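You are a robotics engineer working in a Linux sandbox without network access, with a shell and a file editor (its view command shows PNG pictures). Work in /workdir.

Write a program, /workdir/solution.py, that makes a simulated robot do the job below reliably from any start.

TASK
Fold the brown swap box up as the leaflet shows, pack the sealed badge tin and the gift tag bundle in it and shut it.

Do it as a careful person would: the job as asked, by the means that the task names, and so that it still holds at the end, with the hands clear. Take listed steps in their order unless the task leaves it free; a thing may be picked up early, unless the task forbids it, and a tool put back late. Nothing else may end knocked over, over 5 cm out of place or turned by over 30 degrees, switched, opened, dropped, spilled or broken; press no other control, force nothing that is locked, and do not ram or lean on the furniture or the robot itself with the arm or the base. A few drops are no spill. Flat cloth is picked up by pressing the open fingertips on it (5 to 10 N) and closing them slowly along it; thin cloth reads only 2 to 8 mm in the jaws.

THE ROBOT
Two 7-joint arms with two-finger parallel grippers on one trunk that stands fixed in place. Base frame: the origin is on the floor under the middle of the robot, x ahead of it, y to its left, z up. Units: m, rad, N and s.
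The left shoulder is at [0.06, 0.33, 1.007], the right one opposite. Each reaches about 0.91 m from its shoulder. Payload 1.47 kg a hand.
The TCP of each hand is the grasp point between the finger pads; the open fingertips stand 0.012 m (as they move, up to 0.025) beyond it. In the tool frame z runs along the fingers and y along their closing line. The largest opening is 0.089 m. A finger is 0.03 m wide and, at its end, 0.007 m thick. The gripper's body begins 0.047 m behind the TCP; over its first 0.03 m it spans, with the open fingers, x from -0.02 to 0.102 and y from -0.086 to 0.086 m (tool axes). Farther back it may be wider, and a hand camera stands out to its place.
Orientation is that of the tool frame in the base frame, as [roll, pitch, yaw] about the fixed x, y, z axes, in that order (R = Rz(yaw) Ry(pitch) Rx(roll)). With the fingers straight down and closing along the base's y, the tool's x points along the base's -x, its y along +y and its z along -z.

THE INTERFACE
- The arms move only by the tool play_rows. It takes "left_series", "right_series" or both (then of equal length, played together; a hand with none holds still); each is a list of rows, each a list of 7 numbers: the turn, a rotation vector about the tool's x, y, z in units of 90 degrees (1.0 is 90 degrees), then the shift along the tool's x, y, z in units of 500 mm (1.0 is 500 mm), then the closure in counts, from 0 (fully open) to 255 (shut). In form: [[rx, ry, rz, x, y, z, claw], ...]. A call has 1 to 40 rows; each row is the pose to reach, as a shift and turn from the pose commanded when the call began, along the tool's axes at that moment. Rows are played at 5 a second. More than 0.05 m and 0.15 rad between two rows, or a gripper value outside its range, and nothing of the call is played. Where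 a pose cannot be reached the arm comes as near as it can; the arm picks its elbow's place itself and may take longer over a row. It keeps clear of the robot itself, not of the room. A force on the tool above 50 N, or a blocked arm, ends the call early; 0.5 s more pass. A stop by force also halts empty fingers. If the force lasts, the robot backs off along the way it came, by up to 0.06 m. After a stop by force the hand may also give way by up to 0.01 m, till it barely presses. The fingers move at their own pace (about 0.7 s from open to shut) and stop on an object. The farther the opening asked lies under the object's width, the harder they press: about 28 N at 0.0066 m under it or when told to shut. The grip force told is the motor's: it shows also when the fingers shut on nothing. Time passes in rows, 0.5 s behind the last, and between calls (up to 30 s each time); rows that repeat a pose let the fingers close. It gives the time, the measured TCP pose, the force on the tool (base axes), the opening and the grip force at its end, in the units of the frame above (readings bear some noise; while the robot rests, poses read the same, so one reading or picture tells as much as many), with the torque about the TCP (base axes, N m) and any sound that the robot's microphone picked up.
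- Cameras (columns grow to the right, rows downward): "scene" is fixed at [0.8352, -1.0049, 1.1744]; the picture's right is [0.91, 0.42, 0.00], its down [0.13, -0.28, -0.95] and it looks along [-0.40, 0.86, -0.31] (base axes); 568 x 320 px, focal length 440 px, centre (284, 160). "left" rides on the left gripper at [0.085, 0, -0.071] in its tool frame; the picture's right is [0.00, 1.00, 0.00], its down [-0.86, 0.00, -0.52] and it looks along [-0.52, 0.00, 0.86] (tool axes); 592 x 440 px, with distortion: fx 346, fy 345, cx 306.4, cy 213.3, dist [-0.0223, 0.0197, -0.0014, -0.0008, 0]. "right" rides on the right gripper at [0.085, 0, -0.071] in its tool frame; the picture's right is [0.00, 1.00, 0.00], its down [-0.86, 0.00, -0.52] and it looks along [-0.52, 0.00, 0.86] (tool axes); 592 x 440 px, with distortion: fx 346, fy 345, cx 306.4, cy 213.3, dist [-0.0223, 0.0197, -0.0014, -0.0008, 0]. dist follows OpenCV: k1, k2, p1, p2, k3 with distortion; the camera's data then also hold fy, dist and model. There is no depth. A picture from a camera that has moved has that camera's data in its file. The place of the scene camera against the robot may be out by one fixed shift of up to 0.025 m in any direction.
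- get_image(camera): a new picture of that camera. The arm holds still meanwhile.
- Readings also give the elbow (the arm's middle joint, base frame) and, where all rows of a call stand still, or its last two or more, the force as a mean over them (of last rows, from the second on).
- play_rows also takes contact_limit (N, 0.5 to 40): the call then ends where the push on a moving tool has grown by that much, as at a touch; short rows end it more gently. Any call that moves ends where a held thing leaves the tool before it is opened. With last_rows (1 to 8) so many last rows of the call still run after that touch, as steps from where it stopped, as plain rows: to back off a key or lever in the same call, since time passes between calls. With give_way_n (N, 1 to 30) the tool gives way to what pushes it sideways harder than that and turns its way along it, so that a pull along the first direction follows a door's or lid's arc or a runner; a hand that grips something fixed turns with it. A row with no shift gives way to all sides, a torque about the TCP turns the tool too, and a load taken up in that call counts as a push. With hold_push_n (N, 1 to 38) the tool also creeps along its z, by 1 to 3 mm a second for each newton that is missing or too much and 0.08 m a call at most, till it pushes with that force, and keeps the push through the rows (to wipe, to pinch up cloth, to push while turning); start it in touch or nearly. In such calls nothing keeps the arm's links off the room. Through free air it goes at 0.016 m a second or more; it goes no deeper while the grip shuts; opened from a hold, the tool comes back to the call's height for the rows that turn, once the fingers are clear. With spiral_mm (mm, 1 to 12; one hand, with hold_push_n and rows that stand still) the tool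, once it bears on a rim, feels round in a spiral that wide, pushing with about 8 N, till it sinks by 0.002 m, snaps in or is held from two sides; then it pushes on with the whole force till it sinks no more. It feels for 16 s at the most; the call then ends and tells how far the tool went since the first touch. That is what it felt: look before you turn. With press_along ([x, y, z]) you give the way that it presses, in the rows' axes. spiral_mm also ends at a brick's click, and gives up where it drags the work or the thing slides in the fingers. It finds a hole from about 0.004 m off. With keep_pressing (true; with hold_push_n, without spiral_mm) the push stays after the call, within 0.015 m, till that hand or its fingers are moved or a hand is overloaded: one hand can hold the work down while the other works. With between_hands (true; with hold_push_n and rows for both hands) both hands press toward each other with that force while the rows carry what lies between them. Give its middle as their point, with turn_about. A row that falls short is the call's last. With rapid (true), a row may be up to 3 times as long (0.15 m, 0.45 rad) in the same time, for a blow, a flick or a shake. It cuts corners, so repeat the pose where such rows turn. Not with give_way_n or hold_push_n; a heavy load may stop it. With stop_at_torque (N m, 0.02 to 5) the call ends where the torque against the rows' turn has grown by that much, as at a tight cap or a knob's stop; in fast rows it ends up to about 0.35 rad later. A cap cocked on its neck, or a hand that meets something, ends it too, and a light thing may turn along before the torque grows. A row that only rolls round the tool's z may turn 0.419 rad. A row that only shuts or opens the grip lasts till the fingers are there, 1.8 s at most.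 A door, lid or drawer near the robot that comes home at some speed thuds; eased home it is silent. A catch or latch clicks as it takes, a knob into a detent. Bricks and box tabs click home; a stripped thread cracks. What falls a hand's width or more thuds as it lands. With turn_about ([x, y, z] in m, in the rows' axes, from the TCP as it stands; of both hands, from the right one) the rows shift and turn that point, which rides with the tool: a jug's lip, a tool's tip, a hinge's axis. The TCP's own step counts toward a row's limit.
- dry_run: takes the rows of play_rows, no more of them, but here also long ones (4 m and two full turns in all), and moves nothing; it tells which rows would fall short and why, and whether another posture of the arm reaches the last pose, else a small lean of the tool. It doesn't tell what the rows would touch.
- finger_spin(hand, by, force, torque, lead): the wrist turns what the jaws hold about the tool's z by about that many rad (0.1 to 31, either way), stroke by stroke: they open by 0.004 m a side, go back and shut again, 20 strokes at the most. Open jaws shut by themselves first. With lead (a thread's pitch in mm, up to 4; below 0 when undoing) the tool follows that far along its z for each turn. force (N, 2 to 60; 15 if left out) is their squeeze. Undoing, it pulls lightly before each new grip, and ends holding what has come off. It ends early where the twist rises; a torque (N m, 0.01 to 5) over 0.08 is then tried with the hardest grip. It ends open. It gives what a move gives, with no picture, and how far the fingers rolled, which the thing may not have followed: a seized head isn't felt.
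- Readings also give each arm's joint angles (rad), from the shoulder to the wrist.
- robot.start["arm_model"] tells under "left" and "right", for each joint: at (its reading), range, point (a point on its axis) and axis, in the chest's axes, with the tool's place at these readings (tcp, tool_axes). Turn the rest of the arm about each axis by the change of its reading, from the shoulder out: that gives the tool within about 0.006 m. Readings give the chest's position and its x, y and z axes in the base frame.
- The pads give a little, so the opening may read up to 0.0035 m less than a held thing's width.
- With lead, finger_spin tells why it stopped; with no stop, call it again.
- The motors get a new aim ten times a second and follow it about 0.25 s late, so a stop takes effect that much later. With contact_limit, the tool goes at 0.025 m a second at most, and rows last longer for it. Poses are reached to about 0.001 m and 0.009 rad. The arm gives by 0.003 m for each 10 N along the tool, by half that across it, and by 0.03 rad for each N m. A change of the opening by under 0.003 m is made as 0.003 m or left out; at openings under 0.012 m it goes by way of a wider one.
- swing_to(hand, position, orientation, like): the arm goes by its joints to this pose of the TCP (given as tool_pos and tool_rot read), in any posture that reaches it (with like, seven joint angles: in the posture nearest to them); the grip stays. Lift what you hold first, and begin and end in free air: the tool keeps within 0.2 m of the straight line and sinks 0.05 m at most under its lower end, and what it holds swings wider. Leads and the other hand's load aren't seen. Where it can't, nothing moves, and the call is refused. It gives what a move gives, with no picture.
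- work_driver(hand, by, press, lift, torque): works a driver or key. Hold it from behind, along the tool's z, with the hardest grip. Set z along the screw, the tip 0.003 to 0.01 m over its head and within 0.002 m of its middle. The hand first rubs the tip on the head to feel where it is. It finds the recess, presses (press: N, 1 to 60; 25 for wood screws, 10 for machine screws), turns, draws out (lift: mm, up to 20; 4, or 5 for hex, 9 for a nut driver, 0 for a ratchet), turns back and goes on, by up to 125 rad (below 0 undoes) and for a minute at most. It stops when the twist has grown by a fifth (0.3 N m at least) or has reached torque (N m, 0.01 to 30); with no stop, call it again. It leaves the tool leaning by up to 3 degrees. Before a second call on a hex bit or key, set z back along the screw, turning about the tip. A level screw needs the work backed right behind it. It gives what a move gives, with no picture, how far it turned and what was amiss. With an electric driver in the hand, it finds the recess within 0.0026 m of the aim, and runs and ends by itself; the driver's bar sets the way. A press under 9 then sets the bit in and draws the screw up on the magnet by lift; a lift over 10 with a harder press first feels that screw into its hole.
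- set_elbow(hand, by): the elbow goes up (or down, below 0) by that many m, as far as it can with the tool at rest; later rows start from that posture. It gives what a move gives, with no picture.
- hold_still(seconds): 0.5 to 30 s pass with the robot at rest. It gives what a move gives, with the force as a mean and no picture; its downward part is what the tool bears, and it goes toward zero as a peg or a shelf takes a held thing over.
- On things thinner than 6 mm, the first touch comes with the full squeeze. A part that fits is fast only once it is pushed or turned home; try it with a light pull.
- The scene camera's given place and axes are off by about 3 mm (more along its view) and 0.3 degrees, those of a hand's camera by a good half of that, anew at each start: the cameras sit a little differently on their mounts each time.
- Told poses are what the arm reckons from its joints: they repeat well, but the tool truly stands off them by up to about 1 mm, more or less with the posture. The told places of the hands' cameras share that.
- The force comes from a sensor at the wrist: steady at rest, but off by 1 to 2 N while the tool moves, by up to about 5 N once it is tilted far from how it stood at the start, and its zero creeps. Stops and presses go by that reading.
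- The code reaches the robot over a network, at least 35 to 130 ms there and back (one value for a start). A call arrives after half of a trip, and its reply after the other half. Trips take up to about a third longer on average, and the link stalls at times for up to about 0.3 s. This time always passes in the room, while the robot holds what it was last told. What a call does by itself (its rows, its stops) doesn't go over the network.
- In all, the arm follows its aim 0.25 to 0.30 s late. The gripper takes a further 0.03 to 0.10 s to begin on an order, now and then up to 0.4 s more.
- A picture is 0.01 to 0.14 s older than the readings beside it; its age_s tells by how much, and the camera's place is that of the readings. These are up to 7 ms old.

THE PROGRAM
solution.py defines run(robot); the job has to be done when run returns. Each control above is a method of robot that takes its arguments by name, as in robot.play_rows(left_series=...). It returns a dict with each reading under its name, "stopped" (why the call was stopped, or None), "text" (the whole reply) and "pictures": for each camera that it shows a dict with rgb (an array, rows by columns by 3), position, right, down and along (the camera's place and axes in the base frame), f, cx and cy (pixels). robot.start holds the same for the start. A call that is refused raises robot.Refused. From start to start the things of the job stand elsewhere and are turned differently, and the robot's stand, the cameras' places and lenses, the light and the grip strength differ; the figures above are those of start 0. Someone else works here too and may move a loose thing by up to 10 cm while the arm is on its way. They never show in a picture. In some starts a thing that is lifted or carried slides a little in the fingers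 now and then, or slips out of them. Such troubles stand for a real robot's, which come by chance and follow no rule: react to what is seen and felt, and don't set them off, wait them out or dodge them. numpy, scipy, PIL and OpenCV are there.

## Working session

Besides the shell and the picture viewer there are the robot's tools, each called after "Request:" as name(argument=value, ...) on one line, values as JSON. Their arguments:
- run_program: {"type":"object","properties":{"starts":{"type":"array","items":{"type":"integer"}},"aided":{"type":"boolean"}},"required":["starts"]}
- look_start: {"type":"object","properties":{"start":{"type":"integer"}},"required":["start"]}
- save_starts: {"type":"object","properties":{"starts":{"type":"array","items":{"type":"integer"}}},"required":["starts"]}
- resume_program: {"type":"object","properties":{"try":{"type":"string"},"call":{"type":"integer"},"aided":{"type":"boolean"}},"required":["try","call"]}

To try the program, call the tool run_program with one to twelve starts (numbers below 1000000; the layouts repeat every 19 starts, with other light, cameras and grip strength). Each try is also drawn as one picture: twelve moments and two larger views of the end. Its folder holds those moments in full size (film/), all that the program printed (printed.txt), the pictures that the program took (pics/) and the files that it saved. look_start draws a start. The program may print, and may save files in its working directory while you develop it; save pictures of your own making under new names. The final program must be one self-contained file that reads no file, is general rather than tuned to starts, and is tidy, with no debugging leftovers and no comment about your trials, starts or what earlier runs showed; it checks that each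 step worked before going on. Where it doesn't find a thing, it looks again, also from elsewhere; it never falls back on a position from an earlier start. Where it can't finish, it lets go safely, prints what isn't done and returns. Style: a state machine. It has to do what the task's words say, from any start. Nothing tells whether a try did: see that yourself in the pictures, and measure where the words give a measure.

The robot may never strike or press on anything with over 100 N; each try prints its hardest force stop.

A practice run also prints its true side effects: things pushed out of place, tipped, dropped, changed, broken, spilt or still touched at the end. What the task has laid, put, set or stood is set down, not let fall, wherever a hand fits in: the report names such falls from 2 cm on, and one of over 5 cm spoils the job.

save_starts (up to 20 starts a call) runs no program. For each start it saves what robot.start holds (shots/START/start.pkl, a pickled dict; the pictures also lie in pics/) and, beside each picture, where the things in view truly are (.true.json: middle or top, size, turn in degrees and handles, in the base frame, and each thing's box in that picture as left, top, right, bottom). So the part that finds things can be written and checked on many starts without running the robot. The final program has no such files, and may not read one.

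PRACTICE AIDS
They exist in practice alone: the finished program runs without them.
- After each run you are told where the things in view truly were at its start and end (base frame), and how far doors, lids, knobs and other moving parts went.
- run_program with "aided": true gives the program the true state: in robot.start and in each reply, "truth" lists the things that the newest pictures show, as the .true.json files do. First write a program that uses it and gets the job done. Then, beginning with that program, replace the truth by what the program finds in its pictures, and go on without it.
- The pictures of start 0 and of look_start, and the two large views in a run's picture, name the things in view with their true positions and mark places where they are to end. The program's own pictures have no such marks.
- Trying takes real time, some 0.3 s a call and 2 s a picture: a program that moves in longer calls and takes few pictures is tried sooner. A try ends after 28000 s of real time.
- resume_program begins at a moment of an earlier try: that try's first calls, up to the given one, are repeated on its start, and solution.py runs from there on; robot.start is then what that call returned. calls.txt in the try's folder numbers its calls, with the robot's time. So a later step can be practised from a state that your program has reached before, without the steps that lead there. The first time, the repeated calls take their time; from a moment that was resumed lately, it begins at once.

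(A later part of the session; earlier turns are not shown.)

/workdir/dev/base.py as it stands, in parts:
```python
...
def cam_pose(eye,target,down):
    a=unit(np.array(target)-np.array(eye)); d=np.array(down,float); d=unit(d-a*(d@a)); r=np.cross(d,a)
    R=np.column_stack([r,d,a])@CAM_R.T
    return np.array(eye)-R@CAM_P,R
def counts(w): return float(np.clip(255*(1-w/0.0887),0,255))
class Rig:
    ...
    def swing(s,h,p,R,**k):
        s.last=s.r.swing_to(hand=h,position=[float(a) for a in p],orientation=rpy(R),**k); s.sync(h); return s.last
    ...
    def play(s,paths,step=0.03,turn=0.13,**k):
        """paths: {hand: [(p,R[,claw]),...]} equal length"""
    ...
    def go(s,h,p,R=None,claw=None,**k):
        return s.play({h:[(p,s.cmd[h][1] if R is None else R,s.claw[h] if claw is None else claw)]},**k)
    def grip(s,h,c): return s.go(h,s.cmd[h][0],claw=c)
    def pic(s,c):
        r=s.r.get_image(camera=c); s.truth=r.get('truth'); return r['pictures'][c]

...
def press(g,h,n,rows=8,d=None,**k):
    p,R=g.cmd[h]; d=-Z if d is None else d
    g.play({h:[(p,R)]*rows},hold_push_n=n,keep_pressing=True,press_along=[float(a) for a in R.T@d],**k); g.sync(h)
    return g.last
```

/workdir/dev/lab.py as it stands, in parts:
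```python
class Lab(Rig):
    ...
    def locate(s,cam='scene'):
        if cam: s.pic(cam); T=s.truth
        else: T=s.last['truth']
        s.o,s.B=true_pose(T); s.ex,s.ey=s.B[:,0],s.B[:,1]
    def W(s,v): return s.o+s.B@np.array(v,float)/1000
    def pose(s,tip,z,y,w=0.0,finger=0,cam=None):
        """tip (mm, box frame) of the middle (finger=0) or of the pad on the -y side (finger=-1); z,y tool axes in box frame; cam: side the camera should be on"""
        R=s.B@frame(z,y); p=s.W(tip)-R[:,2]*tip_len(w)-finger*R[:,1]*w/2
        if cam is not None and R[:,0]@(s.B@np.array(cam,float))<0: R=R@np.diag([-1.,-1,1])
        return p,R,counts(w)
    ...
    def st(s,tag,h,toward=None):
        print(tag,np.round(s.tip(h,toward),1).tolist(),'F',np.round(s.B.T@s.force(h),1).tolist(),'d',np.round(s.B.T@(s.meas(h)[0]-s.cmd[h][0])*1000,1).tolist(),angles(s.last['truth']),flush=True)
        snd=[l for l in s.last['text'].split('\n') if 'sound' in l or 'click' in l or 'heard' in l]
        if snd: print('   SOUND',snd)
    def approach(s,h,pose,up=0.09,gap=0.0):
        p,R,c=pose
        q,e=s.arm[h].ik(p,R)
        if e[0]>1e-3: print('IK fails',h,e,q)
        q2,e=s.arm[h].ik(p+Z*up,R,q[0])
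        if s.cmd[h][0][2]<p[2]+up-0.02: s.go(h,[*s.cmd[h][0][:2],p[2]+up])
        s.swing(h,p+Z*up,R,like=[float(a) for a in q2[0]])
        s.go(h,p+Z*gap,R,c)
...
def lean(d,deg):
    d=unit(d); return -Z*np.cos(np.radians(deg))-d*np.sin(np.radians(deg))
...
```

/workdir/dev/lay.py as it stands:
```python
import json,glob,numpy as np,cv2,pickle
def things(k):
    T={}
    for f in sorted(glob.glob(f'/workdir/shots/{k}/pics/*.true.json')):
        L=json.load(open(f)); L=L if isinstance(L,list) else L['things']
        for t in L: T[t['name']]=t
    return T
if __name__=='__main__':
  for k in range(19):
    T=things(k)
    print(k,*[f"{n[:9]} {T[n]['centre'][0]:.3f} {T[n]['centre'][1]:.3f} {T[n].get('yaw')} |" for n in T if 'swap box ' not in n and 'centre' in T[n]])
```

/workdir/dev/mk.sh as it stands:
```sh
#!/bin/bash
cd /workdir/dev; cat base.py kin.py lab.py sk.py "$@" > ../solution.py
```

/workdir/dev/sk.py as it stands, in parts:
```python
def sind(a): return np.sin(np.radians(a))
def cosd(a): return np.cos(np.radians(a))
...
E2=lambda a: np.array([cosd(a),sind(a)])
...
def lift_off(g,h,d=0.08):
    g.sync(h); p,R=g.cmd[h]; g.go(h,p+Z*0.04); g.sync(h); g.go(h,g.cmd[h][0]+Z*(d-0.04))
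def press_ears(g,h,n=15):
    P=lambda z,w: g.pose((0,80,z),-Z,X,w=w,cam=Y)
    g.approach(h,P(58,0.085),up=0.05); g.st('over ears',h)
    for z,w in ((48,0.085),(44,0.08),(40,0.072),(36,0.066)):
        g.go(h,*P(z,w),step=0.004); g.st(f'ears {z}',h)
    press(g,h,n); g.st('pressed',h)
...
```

View /workdir/start0/pics/000_scene.png

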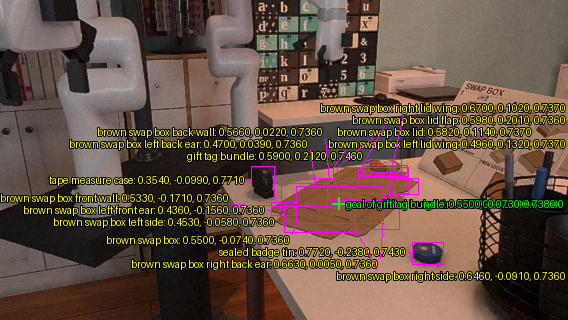

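View /workdir/pics/leaf0.png

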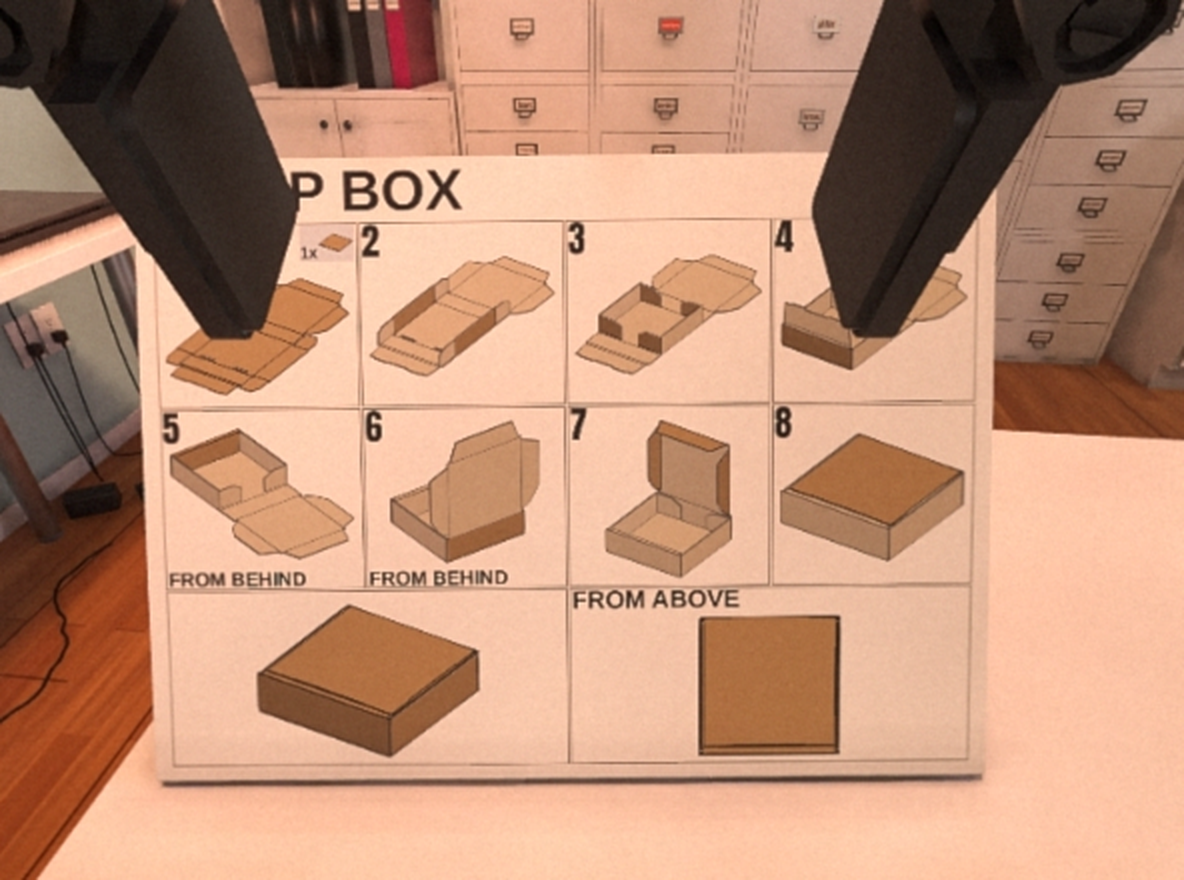

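```bash
cd /workdir/dev; python3 -c "
from lay import *
T=things(10)
for n,t in T.items(): print(json.dumps(t)[:520])
"; cat ../runs/026_start10/calls.txt | sed -n '100,130p' | cut -c1-150
```

```text
{"name": "brown swap box", "centre": [0.553, 0.015, 0.736], "size": [0.153, 0.153, 0.003], "yaw": -22.0, "tilt": 0, "foot_top_z": [0.735, 0.738], "box": [225, 190, 305, 225]}
{"name": "sealed badge tin", "centre": [0.817, 0.031, 0.743], "size": [0.054, 0.054, 0.017], "yaw": -119.0, "tilt": 0, "foot_top_z": [0.735, 0.752], "box": [358, 200, 376, 215]}
{"name": "brown swap box inside", "top": [0.554, 0.016, 0.738], "size": [0.126, 0.116], "yaw": -22.0}
{"name": "gift tag bundle", "centre": [0.451, 0.208, 0.743], "size": [0.048, 0.08, 0.017], "yaw": -78.0, "tilt": 0, "foot_top_z": [0.735, 0.752], "box": [231, 170, 258, 181]}
{"name": "brown swap box left lid wing", "centre": [0.544, 0.228, 0.736], "handles": [[0.538, 0.241, 0.736]], "moves": "turns", "axis": [0.37, 0.93, 0.0], "pivot": [0.558, 0.219, 0.736], "now": 0.0, "shut_open": [90.0, 0.0], "box": [265, 171, 290, 185]}
{"name": "brown swap box left back ear", "centre": [0.499, 0.142, 0.736], "handles": [[0.514, 0.155, 0.736]], "moves": "turns", "axis": [0.93, -0.37, 0.0], "pivot": [0.489, 0.12, 0.736], "now": 0.0, "shut_open": [90.0, 0.0], "box": [246, 183, 265, 191]}
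{"name": "brown swap box inner wall", "centre": [0.498, -0.122, 0.736], "handles": [[0.493, -0.134, 0.736]], "moves": "turns", "axis": [-0.93, 0.37, 0.0], "pivot": [0.506, -0.102, 0.736], "now": 0.0, "shut_open": [90.0, 0.0], "box": [203, 219, 264, 241]}
{"name": "brown swap box wall top", "centre": [0.507, -0.099, 0.736], "moves": "turns", "axis": [-0.93, 0.37, 0.0], "pivot": [0.509, -0.096, 0.736], "now": 0.0, "shut_open": [90.0, 0.0], "box": [213, 218, 265, 233]}
{"name": "brown swap box front wall", "centre": [0.517, -0.076, 0.736], "moves": "turns", "axis": [-0.93, 0.37, 0.0], "pivot": [0.525, -0.056, 0.736], "now": -0.0, "shut_open": [90.0, 0.0], "box": [213, 211, 276, 233]}
{"name": "brown swap box lid", "centre": [0.625, 0.192, 0.736], "moves": "turns", "axis": [0.93, -0.37, 0.0], "pivot": [0.598, 0.126, 0.736], "now": 0.0, "shut_open": [90.0, 0.0], "box": [267, 171, 333, 196]}
{"name": "brown swap box lid flap", "centre": [0.658, 0.274, 0.736], "handles": [[0.662, 0.283, 0.736]], "moves": "turns", "axis": [0.93, -0.37, 0.0], "pivot": [0.652, 0.258, 0.736], "now": 0.0, "shut_open": [90.0, 0.0], "box": [294, 168, 332, 179]}
{"name": "brown swap box left front ear", "centre": [0.425, -0.042, 0.736], "handles": [[0.425, -0.064, 0.736]], "moves": "turns", "axis": [-0.93, 0.37, 0.0], "pivot": [0.434, -0.016, 0.736], "now": -0.0, "shut_open": [90.0, 0.0], "box": [202, 207, 224, 219]}
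{"name": "brown swap box back wall", "centre": [0.59, 0.106, 0.736], "moves": "turns", "axis": [0.93, -0.37, 0.0], "pivot": [0.582, 0.086, 0.736], "now": -0.0, "shut_open": [90.0, 0.0], "box": [258, 185, 313, 202]}
{"name": "brown swap box right front ear", "centre": [0.607, -0.115, 0.736], "handles": [[0.595, -0.133, 0.736]], "moves": "turns", "axis": [-0.93, 0.37, 0.0], "pivot": [0.618, -0.09, 0.736], "now": -0.0, "shut_open": [90.0, 0.0], "box": [265, 225, 292, 238]}
{"name": "brown swap box left side", "centre": [0.462, 0.051, 0.736], "moves": "turns", "axis": [0.37, 0.93, 0.0], "pivot": [0.482, 0.043, 0.736], "now": 0.0, "shut_open": [90.0, 0.0], "box": [212, 188, 256, 211]}
{"name": "tape measure case", "centre": [0.319, 0.007, 0.771], "size": [0.072, 0.028, 0.072], "yaw": -30.0, "tilt": 0, "foot_top_z": [0.735, 0.807], "box": [166, 177, 191, 208]}
100 180.8 s play_rows
101 182.3 s play_rows
102 183.5 s play_rows
103 184.8 s play_rows
104 186.0 s play_rows
105 187.3 s play_rows
106 188.5 s play_rows
107 189.8 s play_rows
108 191.0 s play_rows
109 192.3 s play_rows
110 193.5 s play_rows
111 194.8 s play_rows
112 196.0 s play_rows
113 197.4 s play_rows
114 200.3 s play_rows
115 201.5 s play_rows
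116 202.4 s play_rows
117 205.0 s play_rows
118 207.7 s play_rows
119 209.3 s play_rows
120 211.8 s play_rows
121 212.9 s play_rows
122 214.1 s play_rows
123 215.1 s play_rows
124 215.2 s get_image
```

```bash
cd /workdir/dev; cat > e21.py <<'E'
def front_up3(g,h,cam=X):
    n=-Y; hinge=n*76.5
    def P(s,z,phi,w=0.03,f=-1): return g.pose(hinge+n*s+Z*z,lean(n,phi),-n,w=w,finger=f,cam=cam)
    def Q(al,roll): return np.array([0,1.5])+43.1*E2(al)+6.9*E2(al+np.interp(roll,[0,60,150,170],[0,10,12,30]))
    def on(al,roll,r,w,phi=None):
        t=al+roll; q=Q(al,roll)+r*E2(t)+1.5*E2(t-90)
        return P(q[0],q[1],90-t if phi is None else phi,w)
    g.go(h,*P(100,26,30)); g.play({h:[P(100,6,30),P(80,6,30),P(72,12,28),on(5,58,19,0.03)]},step=0.008)
    g.play({h:[on(5,58,19,w) for w in (0.02,0.01,0.003)]}); g.grip(h,255); g.st('grip',h,n)
    def ong(al,roll): p,R,c=on(al,roll,19,0.003); return p,R,255
    g.play({h:[ong(3,t) for t in np.linspace(65,112,7)]}); g.st('pre',h,n)
    g.play({h:[on(3,112,19,w) for w in (0.015,0.03,0.04,0.04)]}); g.st('open',h,n)
    g.play({h:[on(0,t,r,0.04,phi) for t,r,phi in ((118,22,-15),(128,25,-8),(140,25,0),(152,25,4),(165,25,5),(175,25,5))]}); g.st('flat',h,n)
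    g.play({h:[on(0,t,r,0.04,phi) for t,r,phi in ((160,25,5),(140,25,5),(120,25,5),(100,25,3),(80,25,0),(78,19,0),(88,19,2))]}); g.st('back',h,n)
    g.play({h:[on(0,88,19,w) for w in (0.02,0.01,0.003)]}); g.grip(h,255); g.st('grip',h,n)
    for a in (40,70,90,105,120):
        g.play({h:[ong(t,92+t*0.08-t) for t in np.linspace(a-25 if a<80 else a-10,a,4)]}); g.st(f'fw {a}',h,n)
    g.play({h:[ong(t,105-t) for t in (100,85,70,55)]}); g.st('return',h,n)
    p,R=g.cmd[h]; g.grip(h,counts(0.05)); g.go(h,p-R[:,2]*0.05,R,0); g.st('away',h,n)
def run(robot):
    g=Lab(robot); g.locate()
    front_up3(g,'right')
    g.pic('scene')
E
./mk.sh e21.py
```

```text
(no output)
```

Request:
resume_program(try="026_start10", call=112, aided=true)

```text
start 10: the program ran to its end; ended at 225 s after 20 calls; force stops 0; side effects: swap box is still touched; picture: runs/030_start10/film.png
truly, at the start (base frame, m): brown swap box middle [0.553, 0.015, 0.736], turned -22.0 degrees; sealed badge tin middle [0.817, 0.031, 0.743], turned -119.0 degrees; brown swap box inside top [0.554, 0.016, 0.738], turned -22.0 degrees; gift tag bundle middle [0.451, 0.208, 0.743], turned -78.0 degrees; brown swap box left lid wing middle [0.544, 0.228, 0.736], turned to 0.0 degrees (shut 90.0, open 0.0); brown swap box left back ear middle [0.499, 0.142, 0.736], turned to 0.0 degrees (shut 90.0, open 0.0); brown swap box inner wall middle [0.498, -0.122, 0.736], turned to 0.0 degrees (shut 90.0, open 0.0); brown swap box wall top middle [0.507, -0.099, 0.736], turned to 0.0 degrees (shut 90.0, open 0.0); brown swap box front wall middle [0.517, -0.076, 0.736], turned to -0.0 degrees (shut 90.0, open 0.0); brown swap box lid middle [0.625, 0.192, 0.736], turned to 0.0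 degrees (shut 90.0, open 0.0); brown swap box lid flap middle [0.658, 0.274, 0.736], turned to 0.0 degrees (shut 90.0, open 0.0); brown swap box left front ear middle [0.425, -0.042, 0.736], turned to -0.0 degrees (shut 90.0, open 0.0); brown swap box back wall middle [0.59, 0.106, 0.736], turned to -0.0 degrees (shut 90.0, open 0.0); brown swap box right front ear middle [0.607, -0.115, 0.736], turned to -0.0 degrees (shut 90.0, open 0.0); brown swap box left side middle [0.462, 0.051, 0.736], turned to 0.0 degrees (shut 90.0, open 0.0); tape measure case middle [0.319, 0.007, 0.771], turned -30.0 degrees
truly, at the end (base frame, m): brown swap box middle [0.563, 0.015, 0.736], turned -23.0 degrees; sealed badge tin middle [0.817, 0.031, 0.743], turned -119.0 degrees; brown swap box inside top [0.563, 0.017, 0.738], turned -23.0 degrees; gift tag bundle middle [0.451, 0.208, 0.743], turned -78.0 degrees; brown swap box back wall middle [0.602, 0.105, 0.737], turned to 0.0 degrees (shut 90.0, open 0.0); brown swap box inner wall middle [0.522, -0.08, 0.799], turned to 35.2 degrees (shut 90.0, open 0.0); brown swap box left back ear middle [0.532, 0.113, 0.767], turned to 80.0 degrees (shut 90.0, open 0.0); brown swap box right back ear middle [0.656, 0.059, 0.767], turned to 80.8 degrees (shut 90.0, open 0.0); brown swap box wall top middle [0.522, -0.079, 0.775], turned to 1.4 degrees (shut 90.0, open 0.0); brown swap box left side middle [0.482, 0.05, 0.755], turned to 57.7 degrees (shut 90.0, open 0.0); brown swap box right side middle [0.644, -0.02, 0.755], turned to 57.4 degrees (shut 90.0, open 0.0); brown swap box front wall middle [0.527, -0.066, 0.754], turned to 55.6 degrees (shut 90.0, open 0.0); brown swap box left front ear middle [0.472, -0.03, 0.769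], turned to 81.9 degrees (shut 90.0, open 0.0); brown swap box right front ear middle [0.592, -0.082, 0.769], turned to 81.7 degrees (shut 90.0, open 0.0); brown swap box lid middle [0.639, 0.191, 0.737], turned to -0.0 degrees (shut 90.0, open 0.0); brown swap box right lid wing middle [0.721, 0.158, 0.737], turned to 0.0 degrees (shut 90.0, open 0.0)
truly, parts that move: brown swap box left lid wing turns from 90 (shut) to 0 (open) degrees: 0 at the start, 0 to 0 on the way, 0 at the end; brown swap box left back ear turns from 90 (shut) to 0 (open) degrees: 0 at the start, 0 to 80 on the way, 80 at the end; brown swap box inner wall turns from 90 (shut) to 0 (open) degrees: 0 at the start, -12.2 to 154.7 on the way, 35.2 at the end; brown swap box wall top turns from 90 (shut) to 0 (open) degrees: 0 at the start, -1.3 to 11.6 on the way, 1.4 at the end; brown swap box front wall turns from 90 (shut) to 0 (open) degrees: -0 at the start, -0 to 111.6 on the way, 55.6 at the end; brown swap box lid turns from 90 (shut) to 0 (open) degrees: 0 at the start, 0 to 0 on the way, -0 at the end; brown swap box lid flap turns from 90 (shut) to 0 (open) degrees: 0 at the start, 0 to 0 on the way, 0 at the end; brown swap box left front ear turns from 90 (shut) to 0 (open) degrees: -0 at the start, -0 to 154.9 on the way, 81.9 at the end
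grip [0.8, -134.0, 23.3] F [-0.1, 2.3, 0.2] d [0.8, 2.0, 0.1] LS=67 RS=64 LFE=76 RFE=77 LBE=80 RBE=81 FW=9 WT=8 IW=45 |562,16,-23
pre [1.1, -121.1, 22.7] F [-0.4, -2.2, 1.2] d [1.2, -1.3, -0.7] LS=67 RS=64 LFE=76 RFE=77 LBE=80 RBE=81 FW=6 WT=12 IW=98 |562,15,-23
open [1.2, -120.0, 23.0] F [0.2, -3.0, 1.0] d [1.0, -0.3, -0.4] LS=67 RS=64 LFE=76 RFE=77 LBE=80 RBE=81 FW=6 WT=7 IW=102 |562,15,-23
flat [1.5, -101.1, 10.9] F [0.4, -2.9, 3.0] d [1.6, 0.2, 2.2] LS=67 RS=64 LFE=76 RFE=77 LBE=80 RBE=81 WT=10 IW=155 |562,15,-23
back [0.5, -128.9, 22.0] F [1.1, -0.2, 0.0] d [0.5, -0.2, 0.2] LS=67 RS=64 LFE=76 RFE=77 LBE=80 RBE=81 WT=2 IW=86 |562,15,-23
grip [0.5, -128.3, 21.9] F [-0.6, -2.5, 0.5] d [0.5, 0.3, 0.2] LS=67 RS=64 LFE=76 RFE=77 LBE=80 RBE=81 IW=88 |562,15,-23
fw 40 [0.6, -115.0, 53.0] F [1.1, -2.4, -1.5] d [0.6, -0.9, -0.5] LS=67 RS=64 LFE=76 RFE=77 LBE=80 RBE=81 FW=39 IW=57 |562,15,-23
fw 70 [0.7, -93.5, 68.1] F [0.1, -4.0, 0.8] d [0.8, -1.2, 0.4] LS=67 RS=64 LFE=80 RFE=79 LBE=80 RBE=81 FW=68 WT=-1 IW=31 |563,15,-23
fw 90 [0.8, -75.4, 71.4] F [0.7, -3.2, 1.0] d [0.9, -0.6, 0.9] LS=67 RS=64 LFE=89 RFE=89 LBE=80 RBE=81 FW=89 WT=-1 IW=12 |563,15,-23
fw 105 [1.1, -63.7, 70.3] F [-0.3, -5.8, 2.4] d [1.2, -1.7, 1.5] LS=65 RS=63 LFE=127 RFE=123 LBE=80 RBE=81 FW=102 WT=-1 IW=1 |563,15,-23
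fw 120 [1.2, -53.8, 67.5] F [-4.0, -10.8, 8.8] d [1.3, -3.8, 3.6] LS=61 RS=61 LFE=155 RFE=153 LBE=80 RBE=81 FW=112 WT=6 IW=-12 |563,15,-23
return [1.1, -100.2, 63.2] F [1.1, -0.7, 3.1] d [1.1, 0.4, 1.5] LS=58 RS=57 LFE=82 RFE=82 LBE=80 RBE=81 FW=56 WT=1 IW=47 |563,15,-23
away [0.2, -125.6, 132.9] F [0.2, 0.2, -0.1] d [0.4, 0.5, -0.0] LS=58 RS=57 LFE=82 RFE=82 LBE=80 RBE=81 FW=56 WT=1 IW=35 |563,15,-23
```

```bash
cd /workdir/dev
grep -n -v play_rows ../runs/026_start10/calls.txt | tail -15; grep -n "" ../runs/026_start10/printed.txt | tail -22 | cut -c1-200
```

```text
8:8 17.2 s swing_to
32:32 55.0 s swing_to
55:55 91.4 s swing_to
60:60 102.0 s swing_to
68:68 116.4 s swing_to
69:69 116.5 s get_image
70:70 120.0 s swing_to
74:74 130.1 s swing_to
79:79 140.9 s swing_to
85:85 155.9 s swing_to
89:89 162.3 s swing_to
90:90 162.4 s get_image
91:91 164.8 s swing_to
95:95 174.0 s swing_to
124:124 215.2 s get_image
7:push [115.1, -17.9, 1.0] F [10.9, 1.1, 0.8] d [0.0, 0.0, 0.0] LS=73 LBE=-5 |562,12,-21
8:top 54 hinge -10.3 [92.1, -20.3, 36.0] F [10.6, -4.3, 7.6] d [0.0, 0.0, 0.0] LS=73 RS=55 LBE=-5 |558,13,-22
9:off [115.4, -15.2, 35.0] F [0.7, -0.1, -0.3] d [0.0, 0.0, 0.0] LS=73 RS=24 LFE=-5 LBE=-5 |558,13,-22
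10:swept [55.3, -14.4, 29.5] F [2.1, -0.4, 3.6] d [3.2, 0.6, 3.6] LS=73 RS=128 LFE=-5 LBE=-5 |558,13,-23
11:over [51.8, -14.2, 24.4] F [3.9, -2.2, 9.5] d [5.8, 0.8, 8.0] LS=73 RS=138 LFE=-5 RFE=-7 LBE=-5 RBE=-7 |558,13,-23
12:released [100.5, -15.0, 60.7] F [-0.3, 0.1, -0.3] d [1.0, 0.0, -0.6] LS=73 RS=71 LFE=-5 LBE=-5 |559,13,-23
13:ear 9 [57.4, -52.5, 24.2] F [-0.4, 0.1, 0.2] d [-0.2, 0.6, 0.1] LS=73 RS=67 LFE=-5 RFE=152 LBE=-5 |559,13,-23
14:released [69.4, -105.8, 78.7] F [-0.0, 0.1, -0.3] d [-0.0, 0.3, -0.7] LS=73 RS=66 RFE=77 LBE=-5 |559,13,-23
15:ear 9 [-57.4, -53.8, 24.0] F [0.9, 0.2, 0.0] d [0.2, -0.8, -0.1] LS=70 RS=66 LFE=151 RFE=77 LBE=-5 |559,13,-23
16:released [-69.2, -106.6, 79.2] F [0.2, 0.2, -0.5] d [0.2, -0.5, -0.2] LS=67 RS=66 LFE=76 RFE=77 LBE=-5 |559,13,-23
17:ear 10 [-61.8, 52.5, 23.2] F [0.4, -0.2, 0.5] d [0.4, -0.3, 0.4] LS=68 RS=66 LFE=76 RFE=77 LBE=158 |556,15,-23
18:released [-73.9, 105.0, 79.0] F [-0.5, -0.4, -0.2] d [-0.7, 0.1, 0.1] LS=67 RS=66 LFE=76 RFE=77 LBE=80 |556,15,-23
19:ear 10 [65.0, 52.4, 22.4] F [-0.4, 0.2, 0.2] d [0.1, -0.5, -0.5] LS=67 RS=65 LFE=76 RFE=77 LBE=80 RBE=160 |556,15,-23
20:released [75.6, 104.6, 79.4] F [-0.4, -0.4, 0.0] d [-0.0, -0.3, 0.3] LS=67 RS=64 LFE=76 RFE=77 LBE=80 RBE=81 |556,15,-23
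21:hold [0.2, 30.1, 4.1] F [-10.7, 1.3, 27.9] d [0.0, 0.0, 0.0] LS=67 RS=64 LFE=76 RFE=77 LBE=80 RBE=81 |558,14,-23
22:push [1.0, -166.8, 0.7] F [-3.7, -13.1, 11.0] d [0.0, 0.0, 0.0] LS=67 RS=64 LFE=76 RFE=77 LBE=80 RBE=81 |559,14,-23
23:top 59 hinge -5.3 [1.9, -138.5, 39.4] F [0.0, -8.0, 9.9] d [0.0, 0.0, 0.0] LS=67 RS=64 LFE=76 RFE=77 LBE=80 RBE=81 WT=9 IW=58 |562,16,-23
24:off [-0.0, -176.6, 41.8] F [0.0, 0.7, -0.1] d [0.0, 0.0, 0.0] LS=67 RS=64 LFE=76 RFE=77 LBE=80 RBE=81 IW=26 |562,16,-23
25:grip [0.6, -134.4, 23.2] F [-0.4, 3.1, 0.2] d [0.6, 1.7, -0.0] LS=67 RS=64 LFE=76 RFE=77 LBE=80 RBE=81 FW=8 WT=8 IW=46 |562,16,-23
26:pre [1.2, -116.9, 21.5] F [-0.3, -2.7, 1.3] d [1.3, -2.8, 1.6] LS=67 RS=64 LFE=76 RFE=77 LBE=80 RBE=81 FW=6 WT=12 IW=114 |562,15,-23
27:fw [0.7, -86.1, 65.9] F [3.3, -1.1, -6.4] d [0.8, -3.0, -2.2] LS=67 RS=64 LFE=83 RFE=82 LBE=80 RBE=81 FW=75 IW=34 |562,15,-24
28:away [-0.7, -153.4, 119.0] F [0.9, 0.5, 0.2] d [-0.7, -2.5, 0.8] LS=67 RS=64 LFE=76 RFE=77 LBE=80 RBE=81 FW=35 IW=48 |562,14,-24
```

```bash
cd /workdir/dev; cat > e22.py <<'E'
def clamp(g,h,phi=50,y0=26):
    P=lambda z,w: g.pose((0,y0-15*cosd(phi),z+15*sind(phi)),lean(Y,phi),X,w=w,cam=Z)
    g.approach(h,P(24,0.088),up=0.05); g.st('over ears',h)
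    for z,w in ((17,0.088),(14,0.084),(12,.078),(10,0.072),(8,.066),(6,0.06),(4,0.056),(2,0.052)):
        g.go(h,*P(z,w),step=0.004); g.st(f'ears {z} {w}',h); print('   T',np.round(g.B.T@np.array(g.last[h+'_ft_torque']),2))
    press(g,h,20); g.st('pressed',h); print('   T',np.round(g.B.T@np.array(g.last[h+'_ft_torque']),2))
def run(robot):
    g=Lab(robot); g.locate()
    clamp(g,'left')
    g.pic('scene'); g.pic('left')
    h='right'
    p,R=cam_pose(g.W((20,-130,170)),g.W((0,50,20)),-Z)
    g.swing(h,p,R); g.pic(h)
E
./mk.sh e22.py
```

```text
(no output)
```

Request:
resume_program(try="026_start10", call=90, aided=true)

```text
start 10: the program ran to its end; ended at 181 s after 16 calls; force stops 0; side effects: swap box is still touched; swap box right back ear is still touched; picture: runs/031_start10/film.png
truly, at the start (base frame, m): brown swap box middle [0.553, 0.015, 0.736], turned -22.0 degrees; sealed badge tin middle [0.817, 0.031, 0.743], turned -119.0 degrees; brown swap box inside top [0.554, 0.016, 0.738], turned -22.0 degrees; gift tag bundle middle [0.451, 0.208, 0.743], turned -78.0 degrees; brown swap box left lid wing middle [0.544, 0.228, 0.736], turned to 0.0 degrees (shut 90.0, open 0.0); brown swap box left back ear middle [0.499, 0.142, 0.736], turned to 0.0 degrees (shut 90.0, open 0.0); brown swap box inner wall middle [0.498, -0.122, 0.736], turned to 0.0 degrees (shut 90.0, open 0.0); brown swap box wall top middle [0.507, -0.099, 0.736], turned to 0.0 degrees (shut 90.0, open 0.0); brown swap box front wall middle [0.517, -0.076, 0.736], turned to -0.0 degrees (shut 90.0, open 0.0); brown swap box lid middle [0.625, 0.192, 0.736], turned to 0.0 degrees (shut 90.0, open 0.0); brown swap box lid flap middle [0.658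, 0.274, 0.736], turned to 0.0 degrees (shut 90.0, open 0.0); brown swap box left front ear middle [0.425, -0.042, 0.736], turned to -0.0 degrees (shut 90.0, open 0.0); brown swap box back wall middle [0.59, 0.106, 0.736], turned to -0.0 degrees (shut 90.0, open 0.0); brown swap box right front ear middle [0.607, -0.115, 0.736], turned to -0.0 degrees (shut 90.0, open 0.0); brown swap box left side middle [0.462, 0.051, 0.736], turned to 0.0 degrees (shut 90.0, open 0.0); tape measure case middle [0.319, 0.007, 0.771], turned -30.0 degrees
truly, at the end (base frame, m): brown swap box middle [0.557, 0.015, 0.736], turned -23.0 degrees; sealed badge tin middle [0.817, 0.031, 0.743], turned -119.0 degrees; brown swap box inside top [0.557, 0.016, 0.738], turned -23.0 degrees; gift tag bundle middle [0.451, 0.208, 0.743], turned -78.0 degrees; brown swap box right front ear middle [0.583, -0.082, 0.767], turned to 77.3 degrees (shut 90.0, open 0.0); brown swap box back wall middle [0.595, 0.105, 0.737], turned to 0.0 degrees (shut 90.0, open 0.0); brown swap box right back ear middle [0.646, 0.061, 0.766], turned to 80.5 degrees (shut 90.0, open 0.0); brown swap box left back ear middle [0.529, 0.111, 0.766], turned to 80.0 degrees (shut 90.0, open 0.0); brown swap box front wall middle [0.518, -0.076, 0.737], turned to 0.0 degrees (shut 90.0, open 0.0); brown swap box left front ear middle [0.47, -0.035, 0.767], turned to 76.4 degrees (shut 90.0, open 0.0); brown swap box wall top middle [0.509, -0.099, 0.737], turned to -0.0 degrees (shut 90.0, open 0.0); brown swap box right side middle [0.636, -0.019, 0.756], turned to 64.6 degrees (shut 90.0, open 0.0); brown swap box left side middle [0.478, 0.048, 0.756], turned to 67.0 degrees (shut 90.0, open 0.0); brown swap box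 inner wall middle [0.499, -0.121, 0.737], turned to -0.0 degrees (shut 90.0, open 0.0); brown swap box lid middle [0.631, 0.191, 0.737], turned to -0.0 degrees (shut 90.0, open 0.0); brown swap box right lid wing middle [0.714, 0.159, 0.737], turned to 0.0 degrees (shut 90.0, open 0.0)
truly, parts that move: brown swap box left lid wing turns from 90 (shut) to 0 (open) degrees: 0 at the start, 0 to 0 on the way, 0 at the end; brown swap box left back ear turns from 90 (shut) to 0 (open) degrees: 0 at the start, -16.1 to 158 on the way, 80 at the end; brown swap box inner wall turns from 90 (shut) to 0 (open) degrees: 0 at the start, 0 to 0 on the way, -0 at the end; brown swap box wall top turns from 90 (shut) to 0 (open) degrees: 0 at the start, 0 to 0 on the way, -0 at the end; brown swap box front wall turns from 90 (shut) to 0 (open) degrees: -0 at the start, -0 to -0 on the way, 0 at the end; brown swap box lid turns from 90 (shut) to 0 (open) degrees: 0 at the start, -0.1 to 0 on the way, -0 at the end; brown swap box lid flap turns from 90 (shut) to 0 (open) degrees: 0 at the start, 0 to 0 on the way, 0 at the end; brown swap box left front ear turns from 90 (shut) to 0 (open) degrees: -0 at the start, -16.1 to 151.4 on the way, 76.4 at the end
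over ears [0.8, 16.9, 35.5] F [-0.2, 0.4, 0.1] d [0.8, 0.3, -0.1] LS=67 RS=64 LFE=76 RFE=77 LBE=80 RBE=81 |556,15,-23
ears 17 0.088 [0.2, 16.8, 29.1] F [0.1, 0.1, 0.1] d [0.2, 0.2, 0.5] LS=67 RS=64 LFE=76 RFE=77 LBE=80 RBE=81 |556,15,-23
   T [-0.09 -0.02 -0.06]
ears 14 0.084 [0.7, 17.1, 26.1] F [0.1, 0.1, 0.1] d [0.6, 0.5, 0.5] LS=67 RS=64 LFE=76 RFE=77 LBE=80 RBE=81 |556,15,-23
   T [-0.1  -0.02 -0.07]
ears 12 0.078 [0.3, 16.1, 23.5] F [0.2, -0.1, 0.1] d [0.3, -0.2, 0.1] LS=67 RS=64 LFE=76 RFE=77 LBE=80 RBE=81 |556,15,-23
   T [-0.07 -0.01 -0.08]
ears 10 0.072 [0.3, 16.3, 22.4] F [0.1, 0.0, 0.0] d [0.3, -0.3, 0.9] LS=67 RS=64 LFE=76 RFE=77 LBE=80 RBE=81 |556,15,-23
   T [-0.09 -0.01 -0.08]
ears 8 0.066 [0.6, 16.7, 19.8] F [0.0, 0.0, 0.0] d [0.5, 0.3, 0.4] LS=67 RS=64 LFE=76 RFE=77 LBE=80 RBE=81 |556,15,-23
   T [-0.11 -0.03 -0.06]
ears 6 0.06 [0.0, 16.5, 18.0] F [-0.1, -0.1, -0.2] d [-0.0, 0.2, 0.7] LS=67 RS=64 LFE=76 RFE=77 LBE=80 RBE=81 |556,15,-23
   T [-0.09 -0.03 -0.06]
ears 4 0.056 [0.7, 16.3, 16.0] F [0.1, 0.0, 0.1] d [0.7, -0.0, 0.7] LS=67 RS=64 LFE=76 RFE=77 LBE=80 RBE=81 |556,15,-23
   T [-0.09 -0.01 -0.07]
ears 2 0.052 [0.4, 16.1, 14.7] F [0.3, -1.1, 2.6] d [0.4, -0.2, 1.3] LS=67 RS=64 LFE=76 RFE=77 LBE=80 RBE=81 |556,15,-23
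   T [-0.14  0.03 -0.02]
pressed [1.9, 16.1, 14.3] F [-6.0, 0.5, 19.6] d [0.0, 0.0, 0.0] LS=67 RS=64 LFE=76 RFE=77 LBE=80 RBE=81 |556,15,-23
   T [-0.04  0.25 -0.05]
```

```bash
cd /workdir/dev; python3 show.py 031 -s 1: -n 2 -g 1.4
```

```text
['116_scene.png', '129_scene.png', '130_left.png', '132_right.png']
```

View /workdir/pics/s.png

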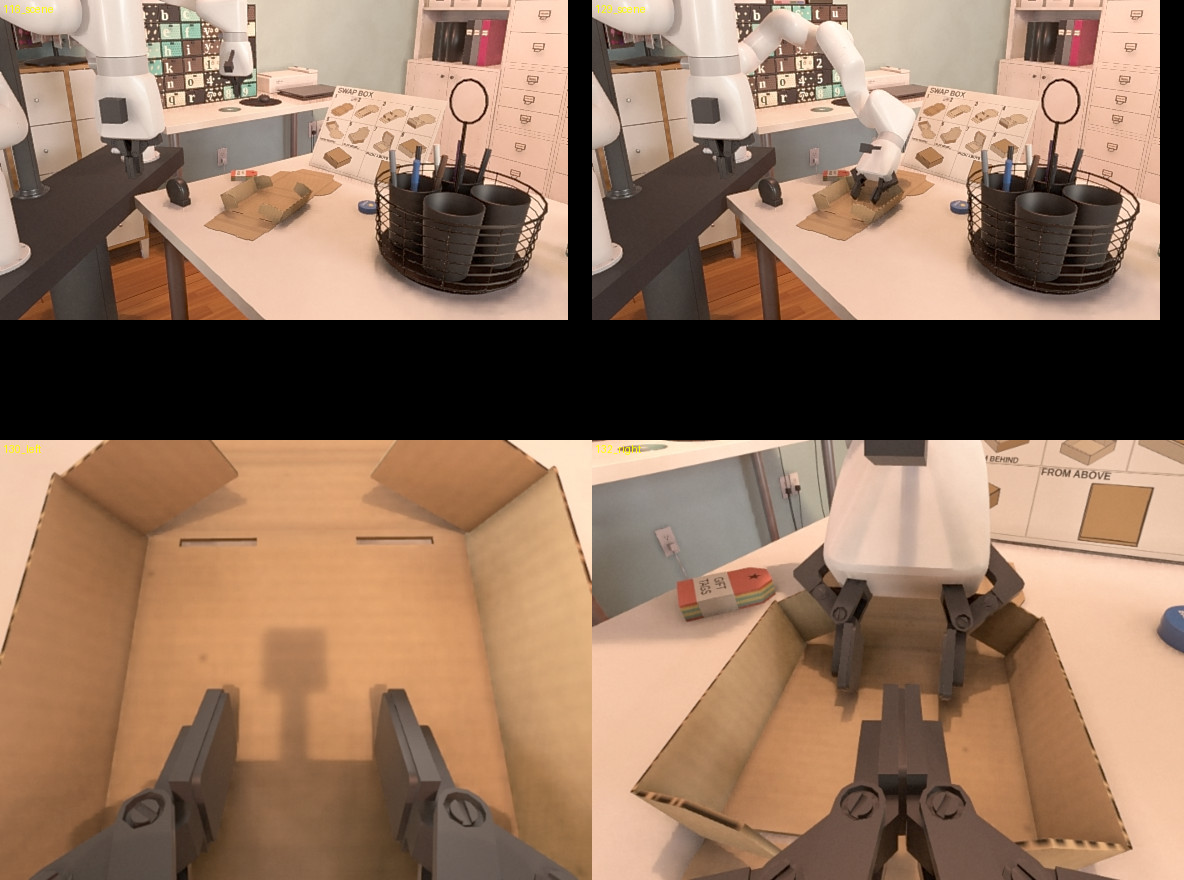

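```bash
cd /workdir/dev; cat >> sk.py <<'E'
def Qh(al,wt): return np.array([0,1.5])+43.1*E2(al)+6.9*E2(al+wt)
def front_up4(g,h,cam=X):
    n=-Y; hinge=n*76.5
    def P(s,z,phi,w=0.03,f=-1): return g.pose(hinge+n*s+Z*z,lean(n,phi),-n,w=w,finger=f,cam=cam)
    def on(al,roll,r,w,phi=None):
        t=al+roll; q=Qh(al,np.interp(roll,[0,60,150],[0,10,12]))+r*E2(t)+1.5*E2(t-90)
        return P(q[0],q[1],90-t if phi is None else phi,w)
    g.go(h,*P(100,26,30)); g.play({h:[P(100,6,30),P(80,6,30),P(72,12,28),on(5,58,19,0.03)]},step=0.008)
    g.play({h:[on(5,58,19,w) for w in (0.02,0.01,0.003)]}); g.grip(h,255); g.st('grip',h,n)
    def ong(al,roll): p,R,c=on(al,roll,19,0.003); return p,R,255
    g.play({h:[ong(3,t) for t in np.linspace(65,105,5)]}); g.st('pre',h,n)
    g.play({h:[ong(t,105-t) for t in np.linspace(10,92,9)]}); g.st('fw',h,n)
    g.play({h:[ong(t,100-t) for t in (80,65,50)]}); g.st('return',h,n)
    p,R=g.cmd[h]; g.grip(h,counts(0.05)); g.go(h,p-R[:,2]*0.05,R,0); g.st('away',h,n)
def roll3(g,h,cam=X,r=27):
    n=-Y; hinge=n*76.5
    def P(q,phi,w,f=1): return g.pose(hinge+n*q[0]+Z*q[1],lean(n,phi),-n,w=w,finger=f,cam=cam)
    def at(al,t,wt=8,zo=33):
        c=Qh(al,wt)+r*E2(t)+1.5*E2(t-90)
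        if t<165:
            phi=48; k=np.clip((180-phi-t)/15,0,1)
            return P(c-6*k*E2(180-phi),phi,0.04)
        v=np.array([1.5,zo])-c
        return P(c,np.degrees(np.arctan2(-v[1],v[0])),np.linalg.norm(v)/1000)
    p,R,c=at(30,60); g.go(h,p+Z*0.04,R,c); g.go(h,p,R,c); g.st('start',h,-n)
    for al,t in ((50,85),(70,108),(90,130),(92,145),(92,160),(92,175),(92,190),(92,205),(92,220)):
        g.go(h,*at(al,t),step=0.005); g.st(f'at {al} {t}',h,-n)
    for w,z in ((.022,30),(.017,26),(.013,23),(0.010,21)):
        g.go(h,*P((1.5,z),0,w,-1),step=0.005); g.st(f'pinch {w}',h,n); print(g.last[h+'_width'])
    g.grip(h,255); g.st('shut',h,n); print(g.last[h+'_width'])
E
cat > e23.py <<'E'
def run(robot):
    g=Lab(robot); g.locate()
    front_up4(g,'right')
    g.go('right',g.cmd['right'][0]+g.B@np.array([0,-0.06,0.03]))
    lift_off(g,'left'); g.locate(); press_ears(g,'left'); g.pic('left')
    g.locate(None)
    roll3(g,'right')
    g.pic('scene'); g.pic('right'); g.pic('left')
E
./mk.sh e23.py
```

```text
(no output)
```

Request:
resume_program(try="026_start10", call=112, aided=true)

```text
start 10: the program ran to its end; ended at 254 s after 42 calls; force stops 0; side effects: swap box front is still touched; swap box inner is still touched; swap box right back ear is still touched; swap box left back ear is still touched; picture: runs/032_start10/film.png
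truly, at the start (base frame, m): brown swap box middle [0.553, 0.015, 0.736], turned -22.0 degrees; sealed badge tin middle [0.817, 0.031, 0.743], turned -119.0 degrees; brown swap box inside top [0.554, 0.016, 0.738], turned -22.0 degrees; gift tag bundle middle [0.451, 0.208, 0.743], turned -78.0 degrees; brown swap box left lid wing middle [0.544, 0.228, 0.736], turned to 0.0 degrees (shut 90.0, open 0.0); brown swap box left back ear middle [0.499, 0.142, 0.736], turned to 0.0 degrees (shut 90.0, open 0.0); brown swap box inner wall middle [0.498, -0.122, 0.736], turned to 0.0 degrees (shut 90.0, open 0.0); brown swap box wall top middle [0.507, -0.099, 0.736], turned to 0.0 degrees (shut 90.0, open 0.0); brown swap box front wall middle [0.517, -0.076, 0.736], turned to -0.0 degrees (shut 90.0, open 0.0); brown swap box lid middle [0.625, 0.192, 0.736], turned to 0.0 degrees (shut 90.0, open 0.0); brown swap box lid flap middle [0.658, 0.274, 0.736], turned to 0.0 degrees (shut 90.0, open 0.0); brown swap box left front ear middle [0.425, -0.042, 0.736], turned to -0.0 degrees (shut 90.0, open 0.0); brown swap box back wall middle [0.59, 0.106, 0.736], turned to -0.0 degrees (shut 90.0, open 0.0); brown swap box right front ear middle [0.607, -0.115, 0.736], turned to -0.0 degrees (shut 90.0, open 0.0); brown swap box left side middle [0.462, 0.051, 0.736], turned to 0.0 degrees (shut 90.0, open 0.0); tape measure case middle [0.319, 0.007, 0.771], turned -30.0 degrees
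truly, at the end (base frame, m): brown swap box middle [0.558, 0.015, 0.736], turned -24.0 degrees; sealed badge tin middle [0.817, 0.031, 0.743], turned -119.0 degrees; brown swap box inside top [0.558, 0.017, 0.738], turned -24.0 degrees; gift tag bundle middle [0.451, 0.208, 0.743], turned -78.0 degrees; brown swap box wall top middle [0.528, -0.053, 0.783], turned to 15.0 degrees (shut 90.0, open 0.0); brown swap box inner wall middle [0.532, -0.044, 0.767], turned to 139.3 degrees (shut 90.0, open 0.0); brown swap box front wall middle [0.527, -0.054, 0.758], turned to 90.7 degrees (shut 90.0, open 0.0); brown swap box back wall middle [0.597, 0.105, 0.737], turned to 0.0 degrees (shut 90.0, open 0.0); brown swap box right back ear middle [0.636, 0.065, 0.757], turned to 81.8 degrees (shut 90.0, open 0.0); brown swap box right front ear middle [0.573, -0.071, 0.757], turned to 90.1 degrees (shut 90.0, open 0.0); brown swap box left back ear middle [0.541, 0.107, 0.757], turned to 80.3 degrees (shut 90.0, open 0.0); brown swap box right side middle [0.627, -0.015, 0.758], turned to 92.1 degrees (shut 90.0, open 0.0); brown swap box left side middle [0.488, 0.046, 0.758], turned to 92.1 degrees (shut 90.0, open 0.0); brown swap box lid middle [0.634, 0.191, 0.737], turned to -0.0 degrees (shut 90.0, open 0.0); brown swap box right lid wing middle [0.716, 0.158, 0.737], turned to 0.0 degrees (shut 90.0, open 0.0); brown swap box left lid wing middle [0.555, 0.229, 0.737], turned to 0.0 degrees (shut 90.0, open 0.0)
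truly, parts that move: brown swap box left lid wing turns from 90 (shut) to 0 (open) degrees: 0 at the start, 0 to 0 on the way, 0 at the end; brown swap box left back ear turns from 90 (shut) to 0 (open) degrees: 0 at the start, 0 to 81.8 on the way, 80.3 at the end; brown swap box inner wall turns from 90 (shut) to 0 (open) degrees: 0 at the start, 0 to 141.1 on the way, 139.3 at the end; brown swap box wall top turns from 90 (shut) to 0 (open) degrees: 0 at the start, -1.4 to 15 on the way, 15 at the end; brown swap box front wall turns from 90 (shut) to 0 (open) degrees: -0 at the start, -0 to 90.7 on the way, 90.7 at the end; brown swap box lid turns from 90 (shut) to 0 (open) degrees: 0 at the start, 0 to 0 on the way, -0 at the end; brown swap box lid flap turns from 90 (shut) to 0 (open) degrees: 0 at the start, 0 to 0 on the way, 0 at the end; brown swap box left front ear turns from 90 (shut) to 0 (open) degrees: -0 at the start, -0 to 90.4 on the way, 90.1 at the end

pressed [4.4, 80.1, 27.7] F [0.4, -0.2, 11.7] d [0.0, 0.0, 0.0] LS=92 RS=92 RFE=88 LBE=81 RBE=81 FW=39 WT=1 IW=42 |559,15,-24
start [1.3, -137.2, 45.0] F [-0.2, 0.4, 0.1] d [1.3, 0.8, -0.6] LS=92 RS=92 LFE=88 RFE=88 LBE=81 RBE=82 FW=39 WT=1 IW=42 |558,15,-24
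at 50 85 [0.9, -114.8, 62.6] F [0.2, 0.1, 0.2] d [0.9, 0.8, -0.2] LS=92 RS=92 LFE=88 RFE=88 LBE=81 RBE=82 FW=48 WT=1 IW=42 |558,15,-24
at 70 108 [0.9, -88.8, 70.2] F [-0.1, -0.3, 0.1] d [1.0, 0.9, -0.3] LS=92 RS=92 LFE=89 RFE=89 LBE=81 RBE=82 FW=66 WT=2 IW=48 BW=1 |558,15,-24 tilt 1 z 0.737
at 90 130 [1.1, -59.1, 72.6] F [-0.4, -0.3, 0.4] d [1.2, 0.7, 0.0] LS=92 RS=92 LFE=89 RFE=89 LBE=81 RBE=82 FW=83 WT=4 IW=53 BW=1 |558,15,-24 tilt 1 z 0.738
at 92 145 [0.8, -52.3, 67.6] F [-0.1, -0.3, 0.7] d [0.8, 0.2, -0.6] LS=92 RS=92 LFE=90 RFE=90 LBE=81 RBE=83 FW=88 WT=4 IW=57 |558,16,-24
at 92 160 [1.6, -49.2, 64.5] F [-0.5, -3.2, 4.4] d [1.6, -0.5, 2.1] LS=92 RS=92 LFE=90 RFE=90 LBE=81 RBE=83 FW=90 WT=5 IW=61 |558,16,-24
at 92 175 [1.0, -46.7, 55.4] F [-0.3, -1.1, 2.0] d [1.1, 0.8, 0.7] LS=92 RS=92 LFE=90 RFE=90 LBE=81 RBE=82 FW=90 WT=8 IW=74 |558,16,-24
at 92 190 [1.3, -46.3, 49.2] F [0.0, -0.1, 3.5] d [1.2, 0.7, 1.1] LS=92 RS=92 LFE=90 RFE=90 LBE=81 RBE=82 FW=90 WT=10 IW=85 |558,16,-24
at 92 205 [1.1, -47.8, 42.5] F [-0.2, -0.2, 4.3] d [1.1, 0.8, 1.1] LS=92 RS=92 LFE=90 RFE=90 LBE=81 RBE=82 FW=90 WT=11 IW=98 |558,16,-24
  !! stopped in row 2 (right hand): the held thing left the tool; the commanded  []
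at 92 220 [1.3, -52.3, 36.5] F [0.4, -0.0, 2.1] d [0.0, 0.0, 0.0] LS=92 RS=92 LFE=90 RFE=90 LBE=81 RBE=82 FW=90 WT=10 IW=114 |558,16,-24
  !! stopped in row 2 (right hand): the held thing left the tool; the commanded  []
pinch 0.022 [0.7, -78.8, 31.7] F [0.4, -0.4, 1.1] d [0.0, 0.0, 0.0] LS=92 RS=92 LFE=90 RFE=90 LBE=81 RBE=82 FW=88 WT=8 IW=128 |558,16,-24
0.0232
  !! stopped in row 2 (right hand): the held thing left the tool; the commanded  []
pinch 0.017 [0.2, -77.9, 28.0] F [1.0, 0.7, 0.0] d [0.0, 0.0, 0.0] LS=92 RS=92 LFE=90 RFE=90 LBE=80 RBE=82 FW=90 WT=7 IW=140 |558,15,-24
0.0184
pinch 0.013 [0.3, -77.7, 27.8] F [-1.6, 0.3, 8.0] d [0.2, 1.9, 4.9] LS=92 RS=92 LFE=90 RFE=90 LBE=80 RBE=82 FW=91 WT=9 IW=141 |558,15,-24
0.0164
pinch 0.01 [0.2, -77.7, 27.7] F [-1.5, 1.0, 10.8] d [0.1, 3.0, 6.9] LS=92 RS=92 LFE=90 RFE=90 LBE=80 RBE=82 FW=91 WT=13 IW=140 |558,15,-24
0.0157
shut [0.3, -77.6, 27.7] F [-1.6, 0.1, 11.1] d [0.2, 2.8, 6.9] LS=92 RS=92 LFE=90 RFE=90 LBE=80 RBE=82 FW=91 WT=15 IW=139 |558,15,-24
0.0151
```

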